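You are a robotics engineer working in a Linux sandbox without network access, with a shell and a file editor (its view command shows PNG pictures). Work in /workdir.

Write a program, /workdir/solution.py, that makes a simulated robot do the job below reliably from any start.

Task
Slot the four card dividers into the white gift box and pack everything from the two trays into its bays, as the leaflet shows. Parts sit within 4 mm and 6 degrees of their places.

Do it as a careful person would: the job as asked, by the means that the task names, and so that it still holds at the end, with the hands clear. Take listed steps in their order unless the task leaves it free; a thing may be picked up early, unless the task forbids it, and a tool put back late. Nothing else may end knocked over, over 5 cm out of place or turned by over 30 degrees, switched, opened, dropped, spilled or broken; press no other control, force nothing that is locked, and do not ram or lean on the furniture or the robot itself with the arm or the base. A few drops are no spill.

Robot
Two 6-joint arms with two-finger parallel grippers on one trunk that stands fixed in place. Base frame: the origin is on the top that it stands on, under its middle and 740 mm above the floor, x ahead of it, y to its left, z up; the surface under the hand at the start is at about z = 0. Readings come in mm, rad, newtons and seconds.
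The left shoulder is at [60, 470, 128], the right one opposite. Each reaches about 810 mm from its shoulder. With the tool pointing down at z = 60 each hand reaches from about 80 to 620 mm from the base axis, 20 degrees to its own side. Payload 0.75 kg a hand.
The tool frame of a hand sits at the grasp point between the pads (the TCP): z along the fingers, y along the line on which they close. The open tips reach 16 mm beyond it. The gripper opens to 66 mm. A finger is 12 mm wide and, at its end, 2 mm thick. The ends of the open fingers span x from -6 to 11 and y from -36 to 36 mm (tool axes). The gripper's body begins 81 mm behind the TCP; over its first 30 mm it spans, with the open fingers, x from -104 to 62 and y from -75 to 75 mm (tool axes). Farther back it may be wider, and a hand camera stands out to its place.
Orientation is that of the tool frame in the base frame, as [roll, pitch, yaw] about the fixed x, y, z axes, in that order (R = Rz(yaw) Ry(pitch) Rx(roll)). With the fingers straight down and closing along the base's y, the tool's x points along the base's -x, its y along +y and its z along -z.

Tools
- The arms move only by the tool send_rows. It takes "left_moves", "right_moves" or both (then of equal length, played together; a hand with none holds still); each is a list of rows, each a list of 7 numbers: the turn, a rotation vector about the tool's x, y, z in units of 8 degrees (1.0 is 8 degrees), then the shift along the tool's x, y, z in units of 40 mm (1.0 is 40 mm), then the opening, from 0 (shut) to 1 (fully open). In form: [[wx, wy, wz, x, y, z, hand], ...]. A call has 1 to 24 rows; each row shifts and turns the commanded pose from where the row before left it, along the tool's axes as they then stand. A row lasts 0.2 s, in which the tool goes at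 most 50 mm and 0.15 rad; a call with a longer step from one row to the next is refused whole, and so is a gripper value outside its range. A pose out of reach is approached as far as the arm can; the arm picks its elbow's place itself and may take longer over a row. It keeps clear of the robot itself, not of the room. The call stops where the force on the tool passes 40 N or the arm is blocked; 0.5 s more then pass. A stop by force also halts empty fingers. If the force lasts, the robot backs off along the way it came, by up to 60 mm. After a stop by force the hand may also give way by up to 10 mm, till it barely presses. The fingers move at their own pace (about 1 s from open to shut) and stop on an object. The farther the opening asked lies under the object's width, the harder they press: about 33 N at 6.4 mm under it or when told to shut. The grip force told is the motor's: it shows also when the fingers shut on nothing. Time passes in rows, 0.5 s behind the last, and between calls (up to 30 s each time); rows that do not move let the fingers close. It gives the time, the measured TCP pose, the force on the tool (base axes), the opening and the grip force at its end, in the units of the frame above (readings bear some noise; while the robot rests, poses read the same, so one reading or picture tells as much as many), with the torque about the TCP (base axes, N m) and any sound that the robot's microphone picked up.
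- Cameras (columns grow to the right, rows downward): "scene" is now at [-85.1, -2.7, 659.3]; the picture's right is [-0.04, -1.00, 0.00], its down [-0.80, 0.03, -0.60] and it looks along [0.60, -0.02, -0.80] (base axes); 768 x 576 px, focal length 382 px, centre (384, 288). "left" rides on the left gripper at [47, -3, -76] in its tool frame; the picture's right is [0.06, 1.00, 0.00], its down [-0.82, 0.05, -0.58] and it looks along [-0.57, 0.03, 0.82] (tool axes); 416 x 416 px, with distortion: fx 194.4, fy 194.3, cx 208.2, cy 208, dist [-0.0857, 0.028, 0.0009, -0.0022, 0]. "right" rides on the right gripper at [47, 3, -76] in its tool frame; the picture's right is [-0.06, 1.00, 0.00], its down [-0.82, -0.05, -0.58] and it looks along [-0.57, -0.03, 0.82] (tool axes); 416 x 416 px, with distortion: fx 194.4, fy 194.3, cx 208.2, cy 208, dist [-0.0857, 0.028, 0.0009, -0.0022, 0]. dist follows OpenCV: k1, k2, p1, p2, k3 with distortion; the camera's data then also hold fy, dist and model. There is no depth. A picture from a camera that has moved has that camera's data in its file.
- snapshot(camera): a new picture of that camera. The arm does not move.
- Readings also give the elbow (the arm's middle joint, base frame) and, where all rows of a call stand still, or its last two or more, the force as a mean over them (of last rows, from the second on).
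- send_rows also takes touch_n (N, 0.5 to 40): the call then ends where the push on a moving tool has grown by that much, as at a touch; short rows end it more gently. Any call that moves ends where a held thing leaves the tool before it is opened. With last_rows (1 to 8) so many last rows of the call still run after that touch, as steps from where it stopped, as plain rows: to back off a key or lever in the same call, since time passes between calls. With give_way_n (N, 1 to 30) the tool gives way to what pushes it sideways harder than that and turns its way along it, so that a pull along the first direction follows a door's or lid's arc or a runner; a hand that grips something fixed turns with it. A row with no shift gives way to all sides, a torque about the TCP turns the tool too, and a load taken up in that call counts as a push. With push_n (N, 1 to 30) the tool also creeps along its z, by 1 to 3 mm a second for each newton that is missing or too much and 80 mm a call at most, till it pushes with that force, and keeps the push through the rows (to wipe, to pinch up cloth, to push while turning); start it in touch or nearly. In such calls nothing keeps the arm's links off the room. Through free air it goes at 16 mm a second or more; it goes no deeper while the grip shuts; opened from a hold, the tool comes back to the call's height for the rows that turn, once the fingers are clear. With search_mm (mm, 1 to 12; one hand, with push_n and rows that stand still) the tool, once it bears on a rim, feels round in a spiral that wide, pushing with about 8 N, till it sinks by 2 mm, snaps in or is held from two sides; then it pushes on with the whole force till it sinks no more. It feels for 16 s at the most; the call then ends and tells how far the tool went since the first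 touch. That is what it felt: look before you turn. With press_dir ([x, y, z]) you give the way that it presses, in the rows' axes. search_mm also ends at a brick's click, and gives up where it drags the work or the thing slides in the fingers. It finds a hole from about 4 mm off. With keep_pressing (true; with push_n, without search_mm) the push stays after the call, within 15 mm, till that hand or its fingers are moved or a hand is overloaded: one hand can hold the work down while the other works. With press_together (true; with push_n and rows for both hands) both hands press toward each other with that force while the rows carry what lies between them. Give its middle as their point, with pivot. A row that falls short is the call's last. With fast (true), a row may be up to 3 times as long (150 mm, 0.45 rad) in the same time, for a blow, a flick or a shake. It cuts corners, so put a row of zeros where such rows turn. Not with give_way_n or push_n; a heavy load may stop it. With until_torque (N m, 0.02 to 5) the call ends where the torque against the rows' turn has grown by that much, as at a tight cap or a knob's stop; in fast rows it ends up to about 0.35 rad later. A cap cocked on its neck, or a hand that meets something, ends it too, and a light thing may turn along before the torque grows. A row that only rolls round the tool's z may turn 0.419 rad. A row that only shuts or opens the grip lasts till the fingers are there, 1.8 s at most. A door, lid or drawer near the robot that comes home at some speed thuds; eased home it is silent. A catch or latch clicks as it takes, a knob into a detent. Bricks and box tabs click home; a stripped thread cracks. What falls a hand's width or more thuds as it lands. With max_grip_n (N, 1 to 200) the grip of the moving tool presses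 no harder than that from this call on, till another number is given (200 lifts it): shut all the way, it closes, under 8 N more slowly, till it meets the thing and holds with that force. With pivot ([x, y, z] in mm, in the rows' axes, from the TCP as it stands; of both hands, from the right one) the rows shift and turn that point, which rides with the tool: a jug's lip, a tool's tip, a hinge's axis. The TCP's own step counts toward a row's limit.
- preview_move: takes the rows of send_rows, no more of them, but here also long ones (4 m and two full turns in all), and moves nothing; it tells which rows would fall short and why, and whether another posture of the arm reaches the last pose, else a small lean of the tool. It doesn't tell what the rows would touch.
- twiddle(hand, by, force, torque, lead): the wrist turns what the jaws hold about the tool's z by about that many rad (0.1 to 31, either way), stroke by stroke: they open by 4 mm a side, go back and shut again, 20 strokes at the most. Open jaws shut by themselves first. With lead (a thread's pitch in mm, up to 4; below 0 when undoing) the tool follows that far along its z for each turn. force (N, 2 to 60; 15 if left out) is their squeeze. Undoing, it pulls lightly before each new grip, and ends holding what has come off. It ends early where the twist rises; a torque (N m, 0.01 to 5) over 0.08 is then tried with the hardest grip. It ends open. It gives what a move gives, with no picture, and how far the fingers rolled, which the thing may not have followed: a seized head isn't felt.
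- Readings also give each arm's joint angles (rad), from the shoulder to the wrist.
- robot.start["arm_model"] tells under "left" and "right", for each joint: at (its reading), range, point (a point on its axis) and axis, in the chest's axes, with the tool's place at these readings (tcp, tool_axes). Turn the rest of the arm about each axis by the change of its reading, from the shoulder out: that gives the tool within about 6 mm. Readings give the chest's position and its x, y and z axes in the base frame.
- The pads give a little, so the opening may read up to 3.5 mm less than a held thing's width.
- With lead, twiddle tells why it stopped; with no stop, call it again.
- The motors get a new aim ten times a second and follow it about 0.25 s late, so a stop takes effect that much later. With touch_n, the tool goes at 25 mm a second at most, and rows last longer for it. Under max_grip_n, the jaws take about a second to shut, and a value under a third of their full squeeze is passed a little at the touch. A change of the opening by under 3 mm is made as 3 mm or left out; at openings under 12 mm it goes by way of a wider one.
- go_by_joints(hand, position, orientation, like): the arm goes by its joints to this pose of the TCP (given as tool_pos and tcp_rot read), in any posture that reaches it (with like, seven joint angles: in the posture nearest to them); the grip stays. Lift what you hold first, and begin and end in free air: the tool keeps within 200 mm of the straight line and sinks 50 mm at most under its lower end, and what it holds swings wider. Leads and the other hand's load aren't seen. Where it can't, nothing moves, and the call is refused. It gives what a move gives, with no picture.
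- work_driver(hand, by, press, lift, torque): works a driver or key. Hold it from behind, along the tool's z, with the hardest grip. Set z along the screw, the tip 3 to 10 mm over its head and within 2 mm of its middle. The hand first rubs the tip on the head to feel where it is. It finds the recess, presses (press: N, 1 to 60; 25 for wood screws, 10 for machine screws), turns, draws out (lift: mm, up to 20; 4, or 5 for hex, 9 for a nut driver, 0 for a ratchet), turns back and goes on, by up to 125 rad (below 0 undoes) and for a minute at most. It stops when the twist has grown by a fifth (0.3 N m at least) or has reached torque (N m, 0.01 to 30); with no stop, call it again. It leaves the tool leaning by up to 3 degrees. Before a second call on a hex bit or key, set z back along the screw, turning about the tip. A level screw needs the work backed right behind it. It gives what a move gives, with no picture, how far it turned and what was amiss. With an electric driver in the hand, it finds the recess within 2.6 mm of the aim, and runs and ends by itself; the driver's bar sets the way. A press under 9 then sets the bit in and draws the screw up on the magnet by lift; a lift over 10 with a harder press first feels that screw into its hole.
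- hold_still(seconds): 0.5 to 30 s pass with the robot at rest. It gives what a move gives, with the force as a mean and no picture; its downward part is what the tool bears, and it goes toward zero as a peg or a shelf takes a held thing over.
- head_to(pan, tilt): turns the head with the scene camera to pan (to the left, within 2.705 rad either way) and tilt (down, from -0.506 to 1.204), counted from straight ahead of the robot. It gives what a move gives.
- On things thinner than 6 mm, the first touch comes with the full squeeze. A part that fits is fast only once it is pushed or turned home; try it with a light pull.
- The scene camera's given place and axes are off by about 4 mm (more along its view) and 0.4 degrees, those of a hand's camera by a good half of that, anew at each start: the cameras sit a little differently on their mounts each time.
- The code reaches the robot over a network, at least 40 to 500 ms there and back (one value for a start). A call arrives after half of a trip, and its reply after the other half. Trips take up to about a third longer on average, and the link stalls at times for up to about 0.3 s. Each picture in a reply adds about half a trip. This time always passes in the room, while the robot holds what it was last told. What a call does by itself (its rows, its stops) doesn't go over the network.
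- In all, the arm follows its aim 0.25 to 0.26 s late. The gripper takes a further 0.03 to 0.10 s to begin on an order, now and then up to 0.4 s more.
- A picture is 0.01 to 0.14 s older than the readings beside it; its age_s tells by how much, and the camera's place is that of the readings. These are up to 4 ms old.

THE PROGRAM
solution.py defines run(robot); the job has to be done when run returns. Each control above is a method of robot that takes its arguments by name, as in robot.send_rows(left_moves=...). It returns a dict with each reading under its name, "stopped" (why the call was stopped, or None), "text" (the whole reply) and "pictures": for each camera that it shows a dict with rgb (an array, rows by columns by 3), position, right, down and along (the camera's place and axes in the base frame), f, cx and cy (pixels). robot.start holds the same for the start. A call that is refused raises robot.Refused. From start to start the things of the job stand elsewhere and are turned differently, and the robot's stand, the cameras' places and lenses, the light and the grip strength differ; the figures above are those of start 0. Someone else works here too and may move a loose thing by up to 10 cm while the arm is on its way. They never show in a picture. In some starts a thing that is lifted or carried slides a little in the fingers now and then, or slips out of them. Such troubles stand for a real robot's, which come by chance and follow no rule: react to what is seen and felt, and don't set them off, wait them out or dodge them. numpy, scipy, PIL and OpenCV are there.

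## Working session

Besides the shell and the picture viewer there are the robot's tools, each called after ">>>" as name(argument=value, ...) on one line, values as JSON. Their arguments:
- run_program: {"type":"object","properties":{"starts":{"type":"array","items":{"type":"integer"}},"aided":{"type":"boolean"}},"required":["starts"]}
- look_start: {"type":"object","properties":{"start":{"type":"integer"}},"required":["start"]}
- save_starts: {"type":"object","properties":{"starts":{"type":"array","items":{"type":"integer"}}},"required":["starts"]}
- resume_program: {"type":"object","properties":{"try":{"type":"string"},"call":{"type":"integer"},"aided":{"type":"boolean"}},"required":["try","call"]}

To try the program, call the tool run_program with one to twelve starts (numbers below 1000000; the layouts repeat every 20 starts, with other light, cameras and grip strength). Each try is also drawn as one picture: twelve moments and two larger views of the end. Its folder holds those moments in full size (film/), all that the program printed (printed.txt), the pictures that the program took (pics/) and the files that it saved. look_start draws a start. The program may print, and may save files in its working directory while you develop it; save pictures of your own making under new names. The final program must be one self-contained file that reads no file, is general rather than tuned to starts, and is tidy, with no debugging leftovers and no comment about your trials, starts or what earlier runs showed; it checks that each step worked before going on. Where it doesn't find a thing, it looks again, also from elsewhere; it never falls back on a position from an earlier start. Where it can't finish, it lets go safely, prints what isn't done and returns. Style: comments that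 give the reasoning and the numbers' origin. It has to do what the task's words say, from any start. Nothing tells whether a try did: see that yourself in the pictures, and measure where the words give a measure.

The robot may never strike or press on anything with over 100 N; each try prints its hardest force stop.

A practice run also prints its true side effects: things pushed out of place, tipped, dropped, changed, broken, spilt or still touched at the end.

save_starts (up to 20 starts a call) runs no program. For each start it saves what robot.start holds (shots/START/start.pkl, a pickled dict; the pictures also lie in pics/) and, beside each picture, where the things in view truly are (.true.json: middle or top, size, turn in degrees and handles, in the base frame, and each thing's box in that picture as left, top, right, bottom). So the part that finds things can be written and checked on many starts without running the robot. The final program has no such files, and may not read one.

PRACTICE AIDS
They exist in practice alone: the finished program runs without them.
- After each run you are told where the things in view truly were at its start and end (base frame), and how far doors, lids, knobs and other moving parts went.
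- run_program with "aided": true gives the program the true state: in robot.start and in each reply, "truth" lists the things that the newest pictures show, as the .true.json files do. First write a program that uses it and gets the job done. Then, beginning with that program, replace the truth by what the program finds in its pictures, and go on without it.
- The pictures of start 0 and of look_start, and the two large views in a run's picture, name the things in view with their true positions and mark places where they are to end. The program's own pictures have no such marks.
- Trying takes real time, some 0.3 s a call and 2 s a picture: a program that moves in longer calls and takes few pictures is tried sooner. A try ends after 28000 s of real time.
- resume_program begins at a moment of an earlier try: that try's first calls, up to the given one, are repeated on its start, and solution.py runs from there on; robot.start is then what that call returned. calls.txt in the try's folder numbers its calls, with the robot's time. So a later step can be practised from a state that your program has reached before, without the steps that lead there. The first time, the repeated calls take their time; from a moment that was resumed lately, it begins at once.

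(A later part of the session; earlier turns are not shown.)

```bash
cd /workdir && cat src/k_job.py && cat t89.py t90.py ed.py drops.py
```

```text
# ----------------------------------------------------------------------------
# The job
# ----------------------------------------------------------------------------
BACK, FRONT = 33.25, -60.75           # the middles of the bays behind and before the long divider
BAYS = (104.9, 57.8, -11.25, -92.65)  # and from left to right
# The leaflet's steps in their order, with the places in the box. Within a step, what stands by a wall goes first.
PACKING = [
    ('short divider', 0, SLOTS_Y[2], 0), ('short divider', 0, SLOTS_Y[1], 0), ('short divider', 0, SLOTS_Y[0], 0),
    ('long divider', SLOT_X, 0, 0),
    ('tube', BACK, BAYS[0], 0), ('tube', BACK, BAYS[1], 0),
    ('charger', FRONT, BAYS[0], 0), ('charger', FRONT, BAYS[1], 0), ('insert', FRONT, BAYS[3], 0),
    ('dental kit', BACK, BAYS[2] + 29, 0), ('cotton buds', BACK, BAYS[2] - 29, 0), ('comb', BACK, BAYS[2], 0),
    ('cable', FRONT, BAYS[2] + 21.25, 0), ('tea', FRONT, BAYS[2] - 21.25, 0),
    ('towel', BACK, BAYS[2] + 21, 16.5), ('towel', BACK, BAYS[2] - 21, 16.5),
    ('battery', BACK, BAYS[3] - 16, 0), ('battery', BACK, BAYS[3] + 16, 0),
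    ('bottle', FRONT, BAYS[3] + HOLES[0], 0), ('bottle', FRONT, BAYS[3] + HOLES[1], 0),
]
# The pictures place a thing to within 1 mm, so these aims are tighter than the task's 4 mm.
# What would have to be taken out again for a correction need only be fair.
GOOD, FAIR = 2.0, 2.7


def lies_within(thing, place, distance):
    """Whether a thing rests within some mm of a place. The task allows 1.5 degrees for each mm."""
    T = inv(place.pose) @ thing.pose
    turn = tilt_of(T) if thing.shape.is_round else apart(pose(), T)[1]
    shift = np.linalg.norm(apply(T, thing.shape.middle) - thing.shape.middle)
    return max(shift, turn / 1.5) < distance and not thing.lost and not isinstance(thing.holder, Arm)


def beside(world, thing, place, packed):
    """The packed things that lie next to a place, in the same layer."""
    return [other for other in neighbours(world, thing, place.pose)
            if other in packed and packed[other].local[2, 3] == place.local[2, 3]]


def make_room(rig, thing, place, packed):
    """Where the things beside a place leave a gap of less than 2 mm, draw them outward, clear of the back ribs."""
    for other in beside(rig.world, thing, place, packed) * 2:
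        home = packed[other]
        if other.kind not in TALL and gap([(thing.shape, place.pose)], [other.body]) < 2:
            outward = np.copysign(1.5, (home.local - place.local)[1, 3])
            ease(rig, other, Place(home.holder, home.local @ pose(-0.8, outward)))


def advance(rig, thing, place, packed):
    """Do the next thing that brings a thing nearer to its place."""
    world = rig.world
    easy = thing.holder is world.box and thing.kind not in SNUG + TALL
    if easy and lies_within(thing, place, 9) and tilt_of(thing.pose) < 4 and ease(rig, thing, place):
        return
    if thing.holder not in rig.arms:
        make_room(rig, thing, place, packed)
    goal = centred(world, thing, place)
    if carry(rig, thing, goal):
        return
    if not lies_within(thing, place, 25):
        clear = clearing(world, thing)
        thing.lost = clear is not None and ease(rig, thing, clear)
    elif easy and ease(rig, thing, goal):
        return
    raise Trouble('no hand can take the %s to its place' % thing.kind)


def pack(rig, thing, place, packed, leeway):
    """Bring a thing to its place. After any trouble, take stock again and go on from how things then stand.

    The leeway, in mm, widens with each correction.
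    """
    trouble = None
    for _ in range(14):
        try:
            if trouble:
                withdraw(rig)
                review(rig)
                set_aside(rig, thing)
            trouble = None
            if lies_within(thing, place, leeway):
                return
            leeway += 0.5 * lies_within(thing, place, 9)
            advance(rig, thing, place, packed)
        except Trouble as news:
            trouble = news
    if not lies_within(thing, place, 9):
        raise trouble or Trouble('the %s does not stay in its place' % thing.kind)


def pack_step(rig, step, packed):
    """Pack the nearest thing that is left of a step's kind, and set right what that has nudged."""
    world, (kind, x, y, z) = rig.world, step
    place = Place(world.box, pose(x, y, FLOOR + z))
    left = [thing for thing in world.of_kind(kind) if thing not in packed]
    if not left:
        raise Trouble('no %s was found' % kind)
    thing = min(left, key=lambda thing: apart(thing.pose, world.box.pose)[0])
    pack(rig, thing, place, packed, FAIR if kind in SNUG + TALL else GOOD)
    packed[thing] = place
    for other in beside(world, thing, place, packed):
        pack(rig, other, packed[other], packed, FAIR)


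def look_over(rig, packed):
    """Look into the packed box from both hands, and set right what has shifted and can still be got at."""
    world = rig.world
    for thing in packed:
        world.loosen(thing.at, resting(thing.shape, thing.pose, 0.7, 0.4))
    for arm in rig.arms:
        rig.park(rig.other(arm))
        for x, y in ((BACK, 50), (FRONT, 20)):
            rig.travel(arm, viewpoint(arm, apply(world.box.pose, (x, arm.sign * y, 30)), 0, 0, 230))
            rig.follow([arm], world.box)
    for thing, place in packed.items():
        covered = len(neighbours(world, thing, place.pose)) > len(beside(world, thing, place, packed))
        if thing.kind == 'towel' or not (covered or thing.kind in SNUG):
            pack(rig, thing, place, packed, FAIR + 0.5)


def finish(rig):
    """Put down what is still held, and take the hands away."""
    withdraw(rig)
    for arm in rig.arms:
        thing = rig.held(arm)
        if thing is not None:
            T = pose(125, arm.sign * 90)
            rig.travel(arm, raised(T, 20) @ inv(thing.local))
            rig.creep(arm, T @ inv(thing.local))
            rig.fingers(arm, OPEN)
            rig.world.hand_over(thing, None)
        rig.park(arm)


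def run(robot):
    rig, packed = Rig(robot), {}
    try:
        take_stock(rig)
        for step in PACKING:
            pack_step(rig, step, packed)
        look_over(rig, packed)
    except Trouble as trouble:
        left = ', '.join(step[0] for step in PACKING[len(packed):])
        print('Stopped: %s. Not packed: %s.' % (trouble, left or 'nothing'))
    try:
        finish(rig)
    except Trouble as trouble:
        print('The hands could not be taken away: %s.' % trouble)
    for thing, place in packed.items():
        if not lies_within(thing, place, 4):
            print('The %s does not seem to sit exactly in its place.' % thing.kind)
"""righting chains"""
from t72 import *
rs=np.random.default_rng(1)
for run in sys.argv[1].split(','):
  for n in map(int,sys.argv[2:]):
    w,done=cp('030_start'+run,n);kind,x,y,z=PACKING[n];goal=Place(w.box,pose(x,y,FLOOR+z))
    t=min((t for t in w.of_kind(kind) if t not in done),key=lambda t:apart(t.pose,w.box.pose)[0]);T0=t.pose
    for up in TOPPLED[kind]:
      for yaw in (0,180):
        t.tried.clear();T=laid(w,t.shape,about(apply(T0,t.shape.middle),pose(yaw=yaw))@shifted(T0,(130*(kind=="battery"),-40*(kind=="battery"),0)) if kind not in DIVIDERS else pose(140,200,0,yaw+rs.uniform(-15,15)+90*(n<3)),up);w.stand(t,T,spread(1,1));out=[];t0=time.time()
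        for k in range(8):
            r=route(w,t,goal)
            if r is None: out.append('NONE');break
            a,g,p=r;out.append('%s w%.0f %.0f>%.0f'%(a.side[0],g.width,tilt_of(t.pose@g.tool@DOWN),tilt_of(p.pose@g.tool@DOWN)))
            if p is goal or lowest(t.shape,p.pose)>RIM: break
            w.put(t,p.holder,p.local,spread(1,1));t.tried[p.spot]+=1
        print(run,kind,np.round(up),yaw,' | '.join(out),'%.0fs'%(time.time()-t0),flush=True)
from t72 import *
w,done=cp('030_start32',3);t=w.of_kind('long divider')[0];G=TURNING_GRIPS[t.kind]
for p in meetings(t): print(p.pose[:3,:3].T.round(1).tolist(),[(a.side[0],G.index(g) if g in G else 'face') for a,g in handholds(w,t,p.pose,12)])
for yaw in range(150,215,10):
    T=laid(w,t.shape,pose(140,200,0,yaw),(1,0,0));w.stand(t,T,spread(1,1));print(yaw,[(a.side[0],G.index(g)) for a,g in handholds(w,t,T,0)],righting(w,t) is not None)
def sub(f,a,b):
    import glob
    f=glob.glob('/workdir/src/%s_*.py'%f)[0] if len(f)==1 else f
    s=open(f).read(); assert s.count(a)==1,(f,a,s.count(a)); open(f,'w').write(s.replace(a,b))
def cut(f,a,b,new):
    import glob
    f=glob.glob('/workdir/src/%s_*.py'%f)[0] if len(f)==1 else f
    s=open(f).read();i=s.index(a);j=s.index(b,i) if b else len(s);open(f,'w').write(s[:i]+new+s[j:])
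# dev only: let things go in the air, to practise the recovery
PLANS=[[(16,-1),(8,None),(18,-1)],[(14,.3),(17,0),(13,.15)],[(8,0),(19,.15),(6,.3)],[(0,-1),(4,.15),(12,.4)],[(3,-1),(9,.15),(11,.3)],[(16,.2),(15,.5),(7,.1)]]
_full=list(PACKING);_run2=run;_ps2=pack_step;_take=take;DROP=[None];PLAN={}
def take(rig,arm,thing,grip):
    _take(rig,arm,thing,grip);f,DROP[0]=DROP[0],None
    if f is None: return
    if f>=0: rig.travel(arm,rig.above(arm,shifted(arm.pose,f*(rig.world.box.middle-arm.pose[:3,3])*(1,1,0)),CLEAR))
    rig.fingers(arm,grip.width+4);rig.fingers(arm,0);raise Trouble('EVENT dropped %s %s'%(thing.kind,f))
def pack_step(rig,step,packed):
    DROP[0]=PLAN[step]
    try: _ps2(rig,step,packed);log('STEP OK')
    except Trouble as e:
        log('STEP FAILED',e);finish(rig)
        for t in rig.world.things:
            if t.lost: rig.world.put(t,None,pose(2000,0),spread(1,1))
look_over=lambda *a:None
def run(robot):
    p=PLANS[int(np.argmin(np.abs(np.array([[319.9, 154.3, 328.3, -131.4], [309.9, 172.5, 332.1, -122.8], [332.2, 123.8, 332.0, -122.2], [333.9, 119.9, 314.3, -163.1], [326.4, 138.5, 340.6, -97.6], [325.9, 139.1, 341.2, -93.7], [329.2, 131.8, 324.1, -143.0], [324.1, 144.3, 337.8, -105.1], [312.8, 166.9, 276.7, -87.2], [328.9, 132.2, 323.0, -145.0], [362.2, 209.7, 336.6, -109.6], [312.7, 167.6, 329.0, -132.1], [312.4, 169.0, 342.0, -93.2], [326.1, 139.5, 335.2, -112.7], [327.5, 135.6, 342.4, -90.9], [325.8, 140.1, 336.2, -111.3], [354.8, 221.7, 328.3, -131.0], [317.2, 158.0, 323.5, -143.7], [337.1, 109.4, 312.1, -167.3], [313.4, 165.7, 335.0, -115.2]])-[*robot.start['left_tool_pos'][:2],*robot.start['right_tool_pos'][:2]]).sum(1)))%len(PLANS)]
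    PLAN.update({_full[n]:f for n,f in p});PACKING[:]=list(PLAN);log('PLAN',p);_run2(robot)
```

```bash
cd /workdir && cat src/h_survey.py src/c_things.py
```

```text
# ----------------------------------------------------------------------------
# Taking stock, and finding again what has moved
# ----------------------------------------------------------------------------
# How many there are of each small thing, and how it is turned on its tray.
KIT = {'tube': (2, 0), 'charger': (2, 0), 'insert': (1, 0), 'dental kit': (1, 0), 'comb': (1, 0),
       'cotton buds': (1, 0), 'cable': (1, 90), 'tea': (1, 90), 'towel': (2, 0), 'battery': (2, 0), 'bottle': (2, 0)}
# The dividers stand in a rack. One looks like the next, so they are sought together.
RACK = [('long divider', pose())] + [('short divider', pose(-RACK_PITCH * k, yaw=-90)) for k in (1, 2, 3)]
RACK_SHAPE = joined([(SHAPES[kind], T) for kind, T in RACK])
# The axes of a thing that can point up when it has toppled. A tube can stand on its cap, or lie on its face.
UP, SLANTS = (0, 0, 1), [(0, 0.6, 0.8), (0, -0.6, 0.8)]
FACES = [(0, 1, 0), (0, -1, 0), (1, 0, 0), (-1, 0, 0), (0, 0, -1)]
TUBE_OVER = TUBE_AXIS @ pose(roll=180) @ inv(TUBE_AXIS)
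TOPPLED = {**dict.fromkeys(('battery', 'tea', 'charger', *CARTONS), FACES), 'insert': FACES[:4], 'bottle': FACES[:1],
           'short divider': FACES[:2], 'long divider': FACES[2:4], 'tube': [tuple(TUBE_AXIS[:3, 0]), tuple(TUBE_OVER[2, :3])]}


def stance(thing, T):
    """Of the axes of a thing that can point up, the one that comes nearest to it at a pose."""
    return max([UP] + TOPPLED.get(thing.kind, []), key=lambda up: T[2, :3] @ up)


def laid(world, shape, T, up):
    """The pose nearest to T in which a shape rests with a given axis of its own pointing up."""
    axis = T[:3, :3] @ up
    turn = unit(np.cross(axis, (0, 1e-6, 1))) * np.arccos(np.clip(axis[2], -1, 1))
    T = about(apply(T, shape.middle), twist(np.r_[0, 0, 0, turn])) @ T
    return raised(T, world.level(shape, T) - (T[2, 3] if up == UP else lowest(shape, T)))


def widest_turn(thing):
    """Only a tube and a bottle have two different ends, and a whole tray is never turned far."""
    return 180 if thing.kind in ('tube', 'bottle') else 30 if thing.kind in FURNITURE else 90


def turns_of(shape, T, most):
    """The turns to try in a search: fine enough that no corner of the shape moves by more than 3.5 mm."""
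    step = 360.0 if shape.is_round and tilt_of(T) < 45 else min(12.0, 200 / shape.radius)
    return np.arange(-int(most / step), int(most / step) + 1) * step


def sightings(world, view, shape, T, half, turn, count):
    """Scored poses of a shape within `half` mm and `turn` degrees of T, the best first."""
    others, turns, found = world.bodies() + world.blinds(), turns_of(shape, T, turn), []
    peaks = [(score, raised(X, world.level(shape, X) - world.level(shape, T)))
             for score, X in search(view, shape, T, half, turns, 4 if shape.radius > LARGE else 2, 6 * count)]
    for score, X in itertools.islice((peak for peak in peaks if world.is_free(shape, peak[1])), count):
        fits = snaps([view], shape, X, others, resting(shape, X, 4, 3), 8 if shape.radius > LARGE else 1)
        X, match, points = max(fits, key=lambda fit: fit[1])
        if match > 0.4 and points > 13 and world.is_free(shape, X):
            found.append((match + 0.5 * score, X))
    return sorted(found, key=lambda item: -item[0])


def missing(world):
    wanted = dict({kind: count for kind, (count, _) in KIT.items()}, **{'long divider': 1, 'box': 1, 'tray': 2})
    return [kind for kind, count in wanted.items() if len(world.of_kind(kind)) < count]


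def find_furniture(world, picture):
    """The box in the middle and a tray on either side of it. Each teaches the camera's pose and tint for the next."""
    for kind, y in (('box', -40), ('tray', 290), ('tray', -350)):
        if not any(abs(thing.pose[1, 3] - y) < 170 for thing in world.of_kind(kind)):
            view = world.look(picture, None) if world.things else world.view(picture, None)
            for _, T in sightings(world, view, SHAPES[kind], pose(330, y), 160, 25, 12)[:1]:
                world.add(kind, laid(world, SHAPES[kind], T, UP))


def find_kit(world, view, trays, turn):
    """Look for all that is missing on and around trays. The surest sighting takes its place first."""
    found = []
    for tray, kind in itertools.product(trays, missing(world)):
        floor = pose(*tray.pose[:2, 3], FLOOR, yaw_of(tray.pose))
        if kind == 'long divider':
            found += [(score + 0.2, kind, tray, T) for score, T in sightings(world, view, RACK_SHAPE, floor, 140, turn, 4)]
        elif kind in KIT:
            count, yaw = KIT[kind]
            found += [(score, kind, tray, T) for score, T in
                      sightings(world, view, SHAPES[kind], floor @ pose(yaw=yaw), 140, turn, count + 3)]
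    for score, kind, tray, T in sorted(found, key=lambda item: -item[0]):
        parts = RACK if kind == 'long divider' else [(kind, pose())]
        if score > 0.7 and kind in missing(world) and all(world.is_free(SHAPES[k], T @ X) for k, X in parts):
            for k, X in parts:
                world.add(k, T @ X)
            if parts is RACK:
                tray.shape = SHAPES['tray with rack']


def viewpoint(arm, target, yaw, pitch, distance, roll=0.0):
    """A tool pose from which the hand's camera has a target in the open part of its picture."""
    T = pose(0, 0, 0, yaw, pitch, roll) @ DOWN
    camera = T @ arm.mount
    ray = camera[:3, :3] @ unit(np.array([0, -0.3, 1]))
    return within_reach(arm, shifted(T, target - distance * ray - camera[:3, 3]))


def close_views(rig, point):
    """Views of a point from the nearer free hand, from the first three different sides that it can reach."""
    arm, sides = min(rig.arms, key=lambda arm: (rig.held(arm) is not None, -arm.sign * point[1])), []
    for yaw, pitch in (0, -10), (-70, -10), (-30, -30), (-100, -30), (-35, 0), (0, 15), (-100, 15), (40, 0), (0, 35):
        T = viewpoint(arm, point, arm.sign * yaw, pitch, 260)
        if len(sides) < 3 and reaches(arm, T, 0, 0) and all(apart(T @ arm.mount, side)[0] > 60 for side in sides):
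            sides.append(T @ arm.mount)
            rig.travel(arm, T)
            yield rig.look(arm)


def calibrate(rig, arm):
    """Pictures of the known things from different postures teach the arm's errors."""
    world = rig.world
    box = world.box.pose[:3, 3]
    tray = max((thing.pose[:3, 3] for thing in world.of_kind('tray')), key=lambda place: arm.sign * place[1])
    pictures, aligned, agreed = [rig.picture(arm)], 0, 0
    for share, yaw, pitch, roll, distance in ((0.3, -20, 0, 0, 330), (0, 20, -15, 0, 270), (0, -80, 0, 0, 270),
                                              (1, -80, -25, 0, 290), (1, -35, -10, -15, 270), (1, 0, -15, 0, 260)):
        rig.travel(arm, viewpoint(arm, tray + share * (box - tray), arm.sign * yaw, pitch, distance, arm.sign * roll))
        pictures.append(rig.picture(arm))
        aligned += world.align_fingers(pictures, arm)
        agreed += world.look(pictures[-1], arm, rough=agreed < 2).fit > 0.6
    if agreed < 4 or not aligned:
        raise Trouble("the %s hand's pictures do not agree with the scene" % arm.side)


def take_stock(rig):
    """Find everything, first with the scene camera and then, for what is missing, from the hands."""
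    world = rig.world
    for arm in rig.arms:
        rig.park(arm)
    for turn in (12, 45):
        if missing(world):
            picture = rig.picture(None)
            find_furniture(world, picture)
            find_kit(world, world.look(picture, None), world.of_kind('tray'), turn)
            world.look(picture, None)
    if set(FURNITURE) & set(missing(world)):
        raise Trouble('the box and both trays were not found')
    for arm in rig.arms:
        calibrate(rig, arm)
        rig.park(arm)
    for tray in world.of_kind('tray'):
        for view in close_views(rig, tray.pose[:3, 3]) if missing(world) else ():
            find_kit(world, view, [tray], 45)
    review(rig)


def seek(world, view, thing, half):
    """Where a thing has been shifted to, within `half` mm of where it last was; None if it isn't seen."""
    shape, was_lost, thing.lost = world.loaded(thing), thing.lost, True
    T = laid(world, shape, thing.pose, stance(thing, thing.pose))
    found = sightings(world, view, shape, T, half, widest_turn(thing), 6)
    thing.lost = was_lost
    return next((X for score, X in found if score > 0.7), None)


def falls(world, view, thing, spot):
    """Rough poses into which a thing may have fallen near a spot, at any height. Opposite faces look alike."""
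    shape, found = thing.shape, []
    for up, rise in itertools.product([UP, *SLANTS, *TOPPLED.get(thing.kind, [])], (0, 20, 45)):
        if sum(up) > 0:
            T = raised(laid(world, shape, shifted(thing.pose, spot - thing.middle), up), rise)
            peaks = search(view, shape, T, 120, turns_of(shape, T, widest_turn(thing)), 2, 8)
            found += itertools.islice((peak for peak in peaks if world.is_free(shape, raised(peak[1], 10))), 2)
    return [T for _, T in sorted(found, key=lambda peak: -peak[0])[:8]]


def marks_shown(world, view, thing, T):
    """How plainly a view shows a thing's marks where a pose would have them: above 0 if they are there, below if not."""
    total, origin = 0.0, view.T[:3, 3]
    for mark in MARKS.get(thing.kind, []):
        points = apply(T, np.linspace(mark.first, mark.last, 9) + np.outer((0, -1, 1), mark.aside)[:, None])
        rays, uv = (points[1:] - origin).reshape(-1, 3), view.project(points)
        depth = cast([(thing.shape, T)] + world.bodies(thing) + world.blinds(), origin, unit(rays))[0]
        facing = abs(unit(rays.mean(0)) @ unit(np.cross(points[0, 1] - points[0, 0], points[1, 0] - points[0, 0])))
        if (depth > np.linalg.norm(rays, axis=1) - 6).all() and facing > 0.3 and view.sees(uv).all():
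            light = np.log(sample(view.smooth, uv)).mean((1, 2))
            total += facing * (np.clip(min((light[1:] - light[0]) / mark.darker), 0, 1) - mark.lack)
    return total


def oriented(world, views, thing, T):
    """Of a pose and its half turns, the one that the marks speak for; else the one nearest to how the thing last was."""
    shape = thing.shape
    turns = [about(shape.middle, pose(**{axis: 180})) for axis in ('yaw', 'pitch', 'roll') if not shape.is_round]
    if thing.kind == 'tube':
        turns = [TUBE_OVER]
    return max([T] + [T @ turn for turn in turns],
               key=lambda X: sum(marks_shown(world, view, thing, X) for view in views) - apart(X, thing.pose)[1] / 1000)


def examine(world, views, thing, guesses):
    """Fit rough poses of a thing to several views. Gives the likeliest, with a score; lying plainly counts for it."""
    shape, others, found = thing.shape, world.bodies() + world.blinds(), [(0.0, None)]
    for T, scales in itertools.product(guesses, ((0.3,), (10, 5))):
        for scale in scales:
            T, match, points = home_in(views, shape, T, others, resting(shape, T, 5, 5, scale, scale))
        flat = laid(world, shape, T, stance(thing, T))
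        rise = lowest(shape, T) - lowest(shape, flat)
        plain = abs(rise) < 3 and apart(T, flat)[1] < 4
        propped = rise > -4 and gap([(shape, T)], world.bodies()) < 4
        if match > 0.4 and points > 60 and (plain or propped) and world.is_free(shape, raised(T, 0 if plain else 3)):
            found.append((match + 0.1 * plain + 0.05 * (tilt_of(T) < 45) + 0.1 * np.log(points / 200), flat if plain else T))
    score, T = max(found, key=lambda item: item[0])
    return score, T if T is None else oriented(world, views, thing, T)


def recover(rig, thing, overview):
    """Find a lost thing. It may lie on anything and at any slant, so views from several sides must agree on it."""
    world, found = rig.world, []
    sighted = [T for T in (seek(world, overview, thing, half) for half in (120, 330)) if T is not None]
    for T in [thing.pose] + sighted[-1:]:
        spot = apply(T, thing.shape.middle) * (1, 1, 0)
        views = list(close_views(rig, spot))
        found.append(examine(world, views, thing, sighted + [thing.pose]))
        if found[-1][0] < 0.9:
            guesses = [X for view in [overview] + views for X in falls(world, view, thing, spot)]
            found.append(examine(world, views, thing, guesses))
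        if found[-1][0] >= 0.75:
            break
    best = max(found, key=lambda item: item[0])[1]
    if best is None:
        raise Trouble('the %s cannot be found' % thing.kind)
    world.stand(thing, best, resting(thing.shape, best, 1.5, 1.5, 1, 1.5))


def review(rig):
    """Check what is believed against the scene camera, and seek what has moved or is lost."""
    world = rig.world
    for arm in rig.arms:
        rig.park(arm)
    picture = rig.picture(None)
    view = world.look(picture, None)
    for thing in world.known():
        # What is in the box is mostly hidden from here, so a poor match says little about it.
        exposed = thing is world.box or not (thing.rides_on(world.box) or thing.holder in rig.arms)
        loose = thing.kind not in FURNITURE
        T = seek(world, view, thing, 120) if exposed and world.support(thing, 10) < (0.35 if loose else 0.55) else None
        if T is not None:
            world.stand(thing, T, resting(thing.shape, T, 3, 2))
            thing.lost = loose  # only a close look tells whether it has tipped or turned over
            view = world.look(picture, None)
    for thing in world.things:
        if thing.lost:
            recover(rig, thing, view)


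# ----------------------------------------------------------------------------
# The kit. Sizes are measured from close pictures. Each frame has its origin in the middle of
# the thing's underside, with the axes it has in the packed box: x to the back, y to the left.
# ----------------------------------------------------------------------------
WHITE, BOARD, CARD, BLACK = (235, 230, 220), (255, 246, 230), (215, 185, 140), (45, 43, 40)
BOX_X, BOX_Y, RIM, WALL = 95.0, 129.5, 62.0, 2.5
FLOOR = 4.0                                   # of the box and of the trays
SLOTS_Y, SLOT_X = (81.3, 34.3, -56.8), -27.5  # the middles between the pairs of guide ribs
CARD_TOP = FLOOR + 36
HOLES = (-16.1, 16.1)                         # of the insert
RACK_PITCH = 32.3                             # from one divider to the next, on their tray
LEAFLET = 500.0                               # its stand begins behind the trays, this far from the robot


def box_shape():
    x, y = BOX_X - WALL, BOX_Y - WALL
    solids = [block((-x, x), (-y, y), (0, FLOOR), (205, 198, 185), spacing=20)]
    for s in (-1, 1):
        solids += [block((s * x, s * BOX_X), (-BOX_Y, BOX_Y), (0, RIM), BOARD),
                   block((-BOX_X, BOX_X), (s * y, s * BOX_Y), (0, RIM), BOARD)]
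        for k in (-1, 1):
            solids += [block((s * x, s * (x - 3)), (slot + 2.4 * k, slot + 4.8 * k), (FLOOR, CARD_TOP), WHITE)
                       for slot in SLOTS_Y]
            solids.append(block((SLOT_X + 2.4 * k, SLOT_X + 4.8 * k), (s * y, s * (y - 3)), (FLOOR, CARD_TOP), WHITE))
    return Shape(solids)


def tray_shape(with_rack=False):
    """The rack holds each of the four dividers between two pairs of low posts."""
    solids = [block((-139, 139), (-139, 139), (0, FLOOR), (98, 88, 78), spacing=20)]
    for s in (-1, 1):
        solids += [block((s * 133.2, s * 140), (-137, 137), (0, 11), (92, 64, 45), 2, 4),
                   block((-137, 137), (s * 133.2, s * 140), (0, 11), (92, 64, 45), 2, 4)]
        solids += [block((x + 2 * s, x + 6 * s), (y - 6, y + 6), (FLOOR, 16), (92, 64, 45), spacing=4)
                   for x in 115 - RACK_PITCH * np.arange(4 * with_rack) for y in (62, -73)]
    return Shape(solids)


def short_divider_shape():
    """It has a notch from above, with a flared mouth, where the long divider crosses."""
    solids = [block((-91.3, 91.3), (-1.5, 1.5), (0, 18), CARD)]
    for s in (-1, 1):
        side = [(s * 91.3, 1), (s * 91.3, 36), (SLOT_X + s * 2.2, 1), (SLOT_X + s * 2.2, 33), (SLOT_X + s * 3.9, 36)]
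        solids.append(Solid([(x, y, z) for x, z in side for y in (-1.5, 1.5)], CARD))
    return Shape(solids, tolerance=0.07)


def long_divider_shape():
    """It has three slits from below."""
    ends = [126] + [slot + s * 2.2 for slot in SLOTS_Y for s in (1, -1)] + [-126]
    return Shape([block((-1.5, 1.5), (-126, 126), (18, 36), CARD)]
                 + [block((-1.5, 1.5), ends[i:i + 2], (0, 35), CARD) for i in (0, 2, 4, 6)], tolerance=0.07)


TUBE_AXIS = pose(1.1, 0, 10.3, pitch=4.7)  # as it lies, it slopes down from the cap to the crimp


def tube_shape():
    profiles = [(-56.3, 11), (-55.6, 11.7), (-38, 11.7), (-36.8, 10.5)], [(-36.8, 10.5), (-34.5, 12)]
    cap, shoulder = ([(x, u, v) for x, r in profile for u, v in ring(r, r)] for profile in profiles)
    crimp = list(itertools.product([55.6], (-19.5, 19.5), (-0.4, 0.4)))
    return Shape([Solid(apply(TUBE_AXIS, cap), BLACK), Solid(apply(TUBE_AXIS, shoulder + crimp), WHITE)])


def cable_shape():
    """An oval coil of twelve pieces with a black strap across it. As a spiral, it is thicker on one side."""
    def section(turn):
        way = np.array([np.cos(turn), np.sin(turn)])
        outer, inner = (27.5, 18.5) * way + (0, 1), (20, 12) * way + (0.5, -1)
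        return [(*spot, z) for side, top in ((outer, outer - way), (inner, inner + way))
                for spot, z in ((top, 1), (side, 3), (side, 14.5), (top, 16.5))]
    coil = [Solid(section(k * np.pi / 6) + section((k + 1) * np.pi / 6), (225, 218, 198)) for k in range(12)]
    return Shape(coil + [block((-4.9, 4.9), (-19.3, 19.3), (0.7, 17.3), BLACK, 2)])


def brick(length, width, height, colour, round_off=0.0):
    return block((-length / 2, length / 2), (-width / 2, width / 2), (0, height), colour, round_off)


def towel_shape():
    towel = brick(108, 40.6, 18, (255, 250, 240), 4)
    band = [(x, y * 1.01, z * 1.01) for x in (-12, 12) for _, y, z in towel.points]
    return Shape([towel, Solid(band, (210, 168, 110))])


SHAPES = {
    'box': box_shape(),
    'tray': tray_shape(),
    'tray with rack': tray_shape(with_rack=True),
    'short divider': short_divider_shape(),
    'long divider': long_divider_shape(),
    'tube': tube_shape(),
    'charger': Shape([brick(48, 32.3, 24, WHITE, 2.1)]),
    # The insert's two holes are drawn as dark discs.
    'insert': Shape([brick(54, 66, 30, (215, 188, 140))]
                    + [turned([(15.5, 29), (15.5, 30.1)], (95, 75, 50), y) for y in HOLES]),
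    'dental kit': Shape([brick(112, 27, 16.5, (88, 150, 130))]),
    'comb': Shape([brick(112, 27, 16.5, (215, 135, 150))]),
    'cotton buds': Shape([brick(112, 27, 16.5, (130, 165, 75))]),
    'cable': cable_shape(),
    'tea': Shape([brick(54, 38, 30, (220, 195, 50))]),
    'towel': towel_shape(),
    'battery': Shape([block((-42, 42), (-14.05, -13), (6, 56), (175, 178, 175), spacing=100),  # its label
                      brick(100.5, 28, 64, (72, 110, 195), 4.6)], gloss=0.12),
    'bottle': Shape([turned([(13, 0), (14.1, 1), (14.1, 55), (9.5, 66)], (170, 95, 48)),
                     turned([(10, 66), (10, 83.7), (9.7, 84)], BLACK),
                     turned([(14.2, 11.5), (14.2, 43.5)], (255, 230, 175))], is_round=True),
}
DIVIDERS, CARTONS = ('short divider', 'long divider'), ('dental kit', 'comb', 'cotton buds')
FURNITURE = ('box', 'tray')
LARGE = 160.0  # only their shapes have a greater radius

# Most shapes are the same after half a turn, so marks have to tell a thing's sides apart. A mark is a line with plain
# places on either side, than which it is darker by a share. Its lack counts against a pose, unless glare can hide it.
Mark = collections.namedtuple('Mark', 'first last aside darker lack', defaults=(0.3, 0.2))
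MARKS = {
    'short divider': [Mark((SLOT_X, 0, 21), (SLOT_X, 0, 33), (8, 0, 0))],                  # the notch
    'long divider': [Mark((0, y, 3), (0, y, 15), (0, 8, 0)) for y in SLOTS_Y],             # the slits
    'tube': [Mark((-9, -4, 20), (-9, 4, 20), (-8, 0, 0.5))],                               # the bar code
    'charger': [Mark((-24, -3, 9), (-24, 3, 9), (0, 11, 0)),                               # the socket
                *(Mark((6, y, 24), (18, y, 24), (0, 4, 0), 0.1, 0) for y in (-6.3, 6.3))],  # the folded pins
    'tea': [Mark((-13, y, 30), (13, y, 30), (0, 11.5, 0)) for y in (1.3, -5.3)],           # the print
    **dict.fromkeys(CARTONS, [Mark((-12, y, 16.5), (12, y, 16.5), (40, 1, 0)) for y in (1.5, -5.3)]),
    'battery': [Mark((0, -14, 15), (0, -14, 49), (45, 0, 0), -0.4)],                       # the label
}
```

```bash
cd /workdir && cat src/g_rig.py src/d_arm.py; cat t72.py sm.sh
```

```text
# ----------------------------------------------------------------------------
# Moving and looking
# ----------------------------------------------------------------------------
FINGERTIPS = np.array([(x, y, TIP) for x in (-6, 9) for y in (-15, 15)], float)
CLEAR = 118.0  # the height at which things travel: 30 mm over the bottles, the tallest things here
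PRESS = 3.0    # N: several times the weight of what is dragged, and far too little to dent a carton


def within_reach(arm, T):
    """A pose, drawn in toward the shoulder as far as needed, or moved off it: a wall stands beside the elbow."""
    inward = unit(np.r_[arm.points[1, :2] - T[:2, 3], 0])
    while arm.stretch(T) > 588 and np.linalg.norm(arm.points[1, :2] - T[:2, 3]) > 100:
        T = shifted(T, 3 * inward)
    while arm.elbow_out(T) > 50:
        T = shifted(T, (1.5, -2.5 * arm.sign, 0))
    return T


class Rig:
    def __init__(self, robot):
        self.robot, self.world = robot, World(robot.start)
        self.arms = self.world.arms

    def other(self, arm):
        return self.arms[arm is self.arms[0]]

    def held(self, arm):
        return next((thing for thing in self.world.things if thing.holder is arm), None)

    def call(self, control, **arguments):
        try:
            reply = getattr(self.robot, control)(**arguments)
        except self.robot.Refused as refusal:
            raise Trouble('%s was refused: %s' % (control, refusal))
        for arm in self.arms:
            before = arm.pose
            arm.read(reply)
            self.world.moved(arm, before)
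        return reply

    def anchor(self, arm):
        """Rows go on from the last command, which a stop leaves unknown. This gives a known one."""
        aim = arm.solve(raised(arm.reading, 5), arm.q, arm.q) + arm.sag
        T = arm.chain(aim)[0]
        self.call('go_by_joints', hand=arm.side, position=T[:3, 3].tolist(),
                  orientation=Rotation.from_matrix(T[:3, :3]).as_euler('xyz').tolist(),
                  like=np.insert(arm.q, 2, 0).tolist())
        arm.aim, arm.heading = aim, np.zeros(6)

    def send(self, arm, waypoints, pace=40.0, force=(0, 0, 0), **options):
        """Through true poses, at a pace in mm a row. Two still rows at the end let the joints come to rest."""
        if arm.aim is None:
            self.anchor(arm)
        aims = [aim + arm.lead_for(force) for aim in arm.aims_along(waypoints, pace)]
        rows = [[*map(float, row), arm.opening / OPEN] for row in arm.rows_for(aims) + [[0] * 6] * 2]
        last, arm.aim = arm.aim, None
        for first in range(0, len(rows), 24):
            reply = self.call('send_rows', **{arm.side + '_moves': rows[first:first + 24]}, **options)
            if reply['stopped'] or 'out of reach' in reply['text']:
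                raise Trouble('the %s arm was stopped: %s' % (arm.side, reply['stopped'] or 'out of reach'))
        arm.aim = last

    def move(self, arm, waypoints, pace=40.0):
        self.send(arm, waypoints, pace)
        arm.learn_lag()

    def creep(self, arm, T, step=6.0):
        """Go down to a pose in short steps, correcting on the way. Tells how far above it the hand stays.

        Corrections that ride on a steady descent hold the line to about 0.4 mm. The hand is soft, so
        it meets things with a few newtons only; two steps in a row that fall well short show that.
        """
        poor = 0
        for _ in range(int(abs(arm.pose[2, 3] - T[2, 3]) / step) + 5):
            left = arm.pose[2, 3] - T[2, 3]
            height = left * (1 - 1 / np.ceil(left / step - 0.2)) if left > step else 0.0
            self.move(arm, [raised(T, height)], pace=step / 2.5)
            short = arm.pose[2, 3] - T[2, 3] - height
            poor = poor + 1 if short > (left - height) * 0.6 else 0
            if poor == 2 or (height == 0 and short < 1.0):
                break
        return arm.pose[2, 3] - T[2, 3]

    def drag(self, arm, shift):
        """Press the fingertips on what lies under them and draw them along. Tells how far they went.

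        The pull grows by what the soft arm gives over the way that is left, so it can't overshoot.
        """
        force = np.array([0, 0, -PRESS])
        self.send(arm, [raised(arm.pose, -1)], force=force)
        first = arm.pose
        for _ in range(14):
            went = (apply(arm.pose, (0, 0, TIP)) - apply(first, (0, 0, TIP))) * (1, 1, 0)
            if (shift - went) @ unit(shift) < 0.3 or np.linalg.norm(force[:2]) > PRESS:
                break
            self.send(arm, [shifted(first, shift)], 1.5, force)
            force += 0.14 * unit(shift - went) * max(1.5, np.linalg.norm(shift - went))
        self.send(arm, [arm.pose], force=(0, 0, -PRESS))
        return went

    def fingers(self, arm, opening, force=None):
        arm.opening = min(opening, OPEN)
        self.send(arm, [], **({} if force is None else {'max_grip_n': force}))

    def extremes(self, arm):
        """The fingertips and the corners of what they hold, in the tool's axes."""
        thing = self.held(arm)
        return FINGERTIPS if thing is None else np.r_[FINGERTIPS, apply(thing.local, thing.shape.corners)]

    def above(self, arm, T, height):
        """A pose, raised if need be till the hand and its load are all above a height."""
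        return within_reach(arm, raised(T, max(0.0, height - apply(T, self.extremes(arm))[:, 2].min())))

    def travel(self, arm, T):
        """Up, across at a clear height, and down to a pose."""
        A, B = (self.above(arm, X, CLEAR) for X in (arm.pose, T))
        way = [glide(A, B, share) for share in (0.25, 0.5, 0.75)]
        self.move(arm, [A, *(within_reach(arm, X) for X in way if arm.elbow_out(X) > 55), B, T])

    def park(self, arm):
        """Beside its tray, where the hand hides nothing from the scene camera."""
        T = pose(300, arm.sign * 500, 230) @ DOWN
        if apart(arm.pose, T)[0] > 30:
            self.travel(arm, T)

    def picture(self, arm):
        name = 'scene' if arm is None else arm.side
        return self.robot.snapshot(camera=name)['pictures'][name]

    def look(self, arm):
        return self.world.look(self.picture(arm), arm)

    def follow(self, arms, thing, doubt=None, perches=(), least=0.0):
        """Look from some hands. Pick up a thing's trail if it has shifted within a doubt, or what is under it has.

        The thing counts as lost if its match stays under `least`.
        """
        world, pictures = self.world, [self.picture(arm) for arm in arms]
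        views, ground = world.look_together(pictures, arms), world.ground(thing.middle)
        if ground and world.support(ground, 100) < 0.45:
            if world.chase(views, ground, resting(ground.shape, ground.pose, 12, 3)):
                views = world.look_together(pictures, arms)
            if world.support(ground, 100) < 0.28:
                raise Trouble('the %s is not where it was' % ground.kind)
        if doubt is not None and world.chase(views, thing, doubt, perches):
            world.look_together(pictures, arms)
        if world.support(thing) < least:
            thing.lost = True
            raise Trouble('the %s is not where it should be' % thing.kind)


# ----------------------------------------------------------------------------
# The arms
# ----------------------------------------------------------------------------
OPEN = 66.0
TIP = 16.0                           # the fingertips lie this far beyond the TCP
DOWN = np.diag([-1.0, 1.0, -1.0, 1.0])  # the tool pointing down, closing along y
JOINTS = [0, 1, 3, 4, 5, 6]          # the third of the seven readings is no joint on this arm
STIFFNESS = np.array([80, 80, 80, 10, 10, 10])  # N m a rad, from the forces read against the joints' lag


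def finger_shape(side, swell=0.0):
    """One finger, measured from its pad. It is a wedge: 10 mm wide and sharp at the tip."""
    def level(z, x0, x1, y0, y1):
        return [(x, side * y, z) for x in (x0 - swell, x1 + swell) for y in (y0 - swell / 2, y1 + swell)]
    tip, waist = level(TIP + swell, -1.3, 8.9, 0.5, 0.8), level(-25, -16, 16.8, 4.1, 19.9)
    return Shape([Solid(tip + waist),
                  Solid(waist + level(-38, -22, 27, 5, 25) + level(-57, -28, 27, 6, 26) + level(-78, -18, 18, 6, 26),
                        spacing=6)])


def finger_bulk(side):
    """The room that a finger needs, measured by pushing it against an edge at several depths."""
    levels = ((TIP, -6, 10, 1.8), (-34, -20, 21, 19.5), (-57, -28, 27, 26), (-78, -18, 18, 26))
    return Shape([Solid([(x, side * y, z) for z, x0, x1, thick in levels for x in (x0, x1) for y in (0, thick)])])


FINGERS = {side: finger_shape(side) for side in (-1, 1)}
FINGER_BULKS = {side: finger_bulk(side) for side in (-1, 1)}
FINGER_BLINDS = {side: finger_shape(side, 1.2) for side in (-1, 1)}  # what they hide, with a margin
# The gripper's body, the wrist, and the housing that stands out on the side away from the camera.
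PALM = Shape([block((-36, 36), (-77, 77), (-114, -76), spacing=8), block((-34, 34), (-34, 34), (-230, -114), spacing=8),
              block((-106, -30), (-30, 30), (-165, -81), spacing=8)])
LENS = Shape([block((30, 63), (-18, 18), (-92, -68), spacing=8)])
LINK = Shape([block((-45, 45), (-45, 45), (-30, 336), spacing=40)])  # the upper arm and the forearm, 306 and 300 mm
# The foot and the mast of the scene camera, between the arms. The robot keeps its hands off them, as preview_move tells.
MAST = Shape([block((-90, 30), (-30, 30), (0, 160), spacing=15), block((-120, -20), (-30, 30), (160, 700), spacing=15)])


def hand_bodies(T, opening, fingers=FINGER_BULKS):
    return [(fingers[s], T @ pose(y=s * opening / 2)) for s in (-1, 1)] + [(PALM, T), (LENS, T)]


def link_between(a, b):
    T = np.eye(4)
    T[:3, 2], T[:3, 3] = unit(b - a), a
    T[:3, 0] = unit(np.cross(T[:3, 2], (0.01, 0.01, 1)))
    T[:3, 1] = np.cross(T[:3, 2], T[:3, 0])
    return LINK, T


def glide(A, B, share):
    """A tool pose between two. Turning by yaw keeps the wrist off the end of its range."""
    a, b = (Rotation.from_matrix((T @ DOWN)[:3, :3]).as_euler('xyz', degrees=True) for T in (A, B))
    roll, pitch, yaw = a + share * (b - a)
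    return pose(*(A[:3, 3] + share * (B[:3, 3] - A[:3, 3])), yaw, pitch, roll) @ DOWN


class Arm:
    """An arm's geometry, where it truly is, and how it trails its command.

    `error` is what the pictures have taught: the offsets of the six joint readings, then a step
    each for the arm's foot, for the camera's mount, and for what is left over near this posture.
    """

    def __init__(self, side, start, at):
        self.side, self.sign, self.at = side, 1 if side == 'left' else -1, at
        model, chest = start['arm_model'][side], np.array(start['chest position'], float)
        self.zero = np.array(model['at'])[JOINTS]
        self.limits = np.array(model['range'])[JOINTS]
        self.points = np.array(model['point'])[JOINTS] + chest
        self.axes = unit(np.array(model['axis'])[JOINTS])
        self.tool = pose(*(model['tcp'] + chest))
        self.tool[:3, :3] = Rotation.from_matrix(np.array(model['tool_axes']).T).as_matrix()
        self.foot = pose(*self.points[0, :2])
        self.error = np.zeros(24)
        self.read(start)
        self.mount = inv(self.reading) @ View(start['pictures'][side]).T
        self.aim, self.opening = None, OPEN  # what was last commanded: joint angles (None: unknown) and mm
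        # Friction: a joint trails its command by `sag`, plus or minus `stick` by the way it last went
        # (`heading`, -1 to 1). In rad, measured with small steps. The shoulder carries the arm's weight.
        self.sag = np.array([0, -22, -4.5, 0, -1.5, 0]) / 1000
        self.stick = np.array([2.5, 20, 7.5, 2.5, 3, 3]) / 1000
        self.heading = np.zeros(6)

    def read(self, reply):
        self.reading = pose(*reply[self.side + '_tool_pos'], *np.array(reply[self.side + '_tcp_rot'])[::-1] / DEG)
        # The pose is read more finely than the joints, so they are worked back from it.
        rough = np.array(reply[self.side + '_joint angles'])[JOINTS]
        self.q = self.solve(self.reading, rough, rough)
        self.width, self.squeeze = reply[self.side + '_gripper_width'], reply[self.side + '_gripper_force']
        self.pose = self.true(self.q)

    def chain(self, q):
        """The tool's pose, and a point on each joint's axis and its direction."""
        T, points, axes = np.eye(4), [], []
        for point, axis, angle in zip(self.points, self.axes, q - self.zero):
            points.append(apply(T, point))
            axes.append(T[:3, :3] @ axis)
            link = twist(np.r_[0, 0, 0, axis * angle])
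            link[:3, 3] = point - link[:3, :3] @ point
            T = T @ link
        return T @ self.tool, np.array(points), np.array(axes)

    def jacobian(self, q):
        """The tool's pose and its step, in its own axes, for a turn of each joint."""
        T, points, axes = self.chain(q)
        return T, np.c_[np.cross(axes, T[:3, 3] - points) @ T[:3, :3], axes @ T[:3, :3]].T

    def solve(self, target, q, otherwise=None):
        """The joint angles for a pose by the arm's model, from a guess, if there are any."""
        for _ in range(25):
            T, J = self.jacobian(q)
            change = np.linalg.solve(J, step_of(inv(T) @ target))
            q = q + change * min(1, 0.4 / (np.abs(change).max() + 1e-12))
            if np.abs(change).max() < 2e-5:
                return q
        return otherwise

    def stand(self):
        return self.foot @ twist(self.error[6:12]) @ inv(self.foot)

    def true(self, q):
        return self.stand() @ self.chain(q + self.error[:6])[0] @ twist(self.error[18:])

    def camera(self):
        return self.pose @ self.mount @ twist(self.error[12:18])

    def nominal(self, T):
        return inv(self.stand()) @ T @ inv(twist(self.error[18:]))

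    def wrist(self, T):
        """The way from the shoulder to the wrist, for a true pose."""
        return apply(self.nominal(T) @ inv(self.tool), self.points[4]) - self.points[1]

    def stretch(self, T):
        """The arm is straight at 606 mm."""
        return np.linalg.norm(self.wrist(T))

    def elbow_out(self, T):
        """How far the elbow swings out sideways beyond the shoulder, as it does when the arm folds."""
        x, y, z = self.wrist(T)
        rise = np.arctan2(z, np.hypot(x, y)) + np.arccos(min(1.0, self.stretch(T) / 606))
        return 306 * np.cos(rise) * self.sign * y / np.hypot(x, y)

    def has_room(self, T):
        """Whether elbow and wrist stay off the trunk, and off the wall that stands 180 mm beside the shoulder."""
        x, y, z = self.wrist(T)
        return self.elbow_out(T) < 70 and x > -70 and self.sign * y < 80 and z > 0

    def joints_for(self, T, guess=None, margin=0.05):
        """The joint readings at which the tool is truly at a pose; None if it can't get there."""
        if self.stretch(T) > 596:
            return None
        q = self.solve(self.nominal(T), (self.q if guess is None else guess) + self.error[:6])
        if q is None:
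            return None
        q = q - self.error[:6]
        return q if ((q > self.limits[:, 0] + margin) & (q < self.limits[:, 1] - margin)).all() else None

    def bodies(self, fingers=FINGER_BULKS):
        points = apply(self.stand(), self.chain(self.q + self.error[:6])[1])
        return (hand_bodies(self.pose, self.width, fingers)
                + [link_between(points[1], points[2]), link_between(points[2], points[4])])

    def aims_along(self, waypoints, pace):
        """Joint commands, one a row, that lead through true poses in spite of the friction."""
        aims, q, here = [], self.q, self.pose
        for there in waypoints:
            distance, angle = apart(here, there)
            count = int(np.ceil(max(distance / pace, angle / (pace / 5.5), 1e-6)))
            # Longer stretches start and end gently.
            shares = np.arange(1, count + 1) / count if count < 3 else np.r_[np.arange(count) + 0.5, count] / count
            for share in shares:
                goal = self.joints_for(glide(here, there, share), q)
                if goal is None:
                    raise Trouble('the %s arm cannot reach %s' % (self.side, there[:3, 3].round()))
                # A joint that has only a little way to go gets only a part of its friction made up for.
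                turn = np.clip((goal - q) / (0.002, 0.002, 0.003, 0.004, 0.004, 0.004), -1, 1)
                self.heading += np.abs(turn) * (np.sign(turn) - self.heading)
                aims.append(goal + self.sag + self.stick * self.heading)
                q = goal
            here = there
        return aims

    def lead_for(self, force):
        """By how much the commands must lead the joints for the fingertips to exert a force in N."""
        T, points, axes = self.chain(self.q)
        return np.cross(axes, apply(T, (0, 0, TIP)) - points) @ force / 1000 / STIFFNESS

    def rows_for(self, aims):
        """Each command as a step from the one before, split where it is too long for one row."""
        rows = []
        for aim in aims:
            A, B = self.chain(self.aim)[0], self.chain(aim)[0]
            distance, angle = apart(A, B)
            count = int(np.ceil(max(distance / 49, angle / 8.4, 1e-6)))
            poses = [between(A, B, k / count) for k in range(count + 1)]
            rows += [step_of(inv(a) @ b) for a, b in zip(poses, poses[1:])]
            self.aim = aim
        return [[*(step[3:] / (8 * DEG)), *(step[:3] / 40)] for step in rows]

    def learn_lag(self):
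        """After a free move, take in a part of the lag that was not foreseen; much of it is chance."""
        news = np.clip(self.aim - self.q - self.sag - self.stick * self.heading, -0.012, 0.012)
        share = np.array([0, 0.5, 0, 0, 0, 0]) * np.abs(self.heading)
        self.sag += 0.4 * (1 - share) * news
        self.stick += 0.4 * share * news * np.sign(self.heading)
from lk import *
def cp(run,n):
    d,done=pickle.load(open('runs/%s/cp%02d.pkl'%(run,n),'rb'));w=restore(d);return w,[w.things[i] for i in done]
st=pickle.load(open('shots/0/start.pkl','rb'))
if __name__=='__main__':
  for run in sys.argv[1].split(','):
    for n in map(int,sys.argv[2:]):
        w,done=cp(run,n);kind,x,y,z=PACKING[n];place=Place(w.box,pose(x,y,FLOOR+z))
        thing=min((t for t in w.of_kind(kind) if t not in done),key=lambda t:apart(t.pose,w.box.pose)[0])
        arm,grip,stop=route(w,thing,place)
        if stop is not place: continue
        target=raised(place.pose,36);T=target@grip.tool;free=w.arms[arm is w.arms[0]]
        working=hand_bodies(T,grip.width)+hand_bodies(raised(T,60),grip.width);bodies=[(thing.shape,target)]+w.bodies(thing)+working[:4]
        def info(a,X,b):
            v=View(st['pictures'][a.side]);v.T=X@a.mount;o=Outline(v,b,[0]);D=o.motion(v,b)[0][:,:3] if len(o.uv) else np.zeros((0,3));return len(D),D.T@D
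        own=info(arm,T,bodies)[1];out=[]
        for yaw,pitch in itertools.product((30,60,90),(-25,-45)):
            for distance in range(220,460,30):
                X=viewpoint(free,apply(target,thing.shape.middle),-free.sign*yaw,pitch,distance);hand=hand_bodies(X,OPEN)
                if reaches(free,X,0) and apply(X,FINGERTIPS)[:,2].min()>105 and gap(hand,working,30)>=30:
                    k,I=info(free,X,bodies+hand);out.append('%d/%d/%d:%d z%.0f m%.0f'%(yaw,-pitch,distance,k,I[2,2],np.linalg.eigvalsh(I+own)[0]));break
        print(run[-2:],kind,arm.side,'own',np.diag(own).round(),' | '.join(out))
# sm.sh run start [n]: short story of a run, repeated lines left out
grep -E "==|TROUBLE|SEEK|RECOV|route .* None|PLACED|EASED|EVENT|STEP|STOPPED" runs/$1_start$2/log.txt | grep -v "== ease" | sed -E 's/ +/ /g; s/ [0-9]+s\]/]/; s/grip \[[^]]*\]//' | cut -c1-150 | awk '{k=$2 $3 $4 $5; if (c[k]++<2) print}' | head -${3:-40}
```

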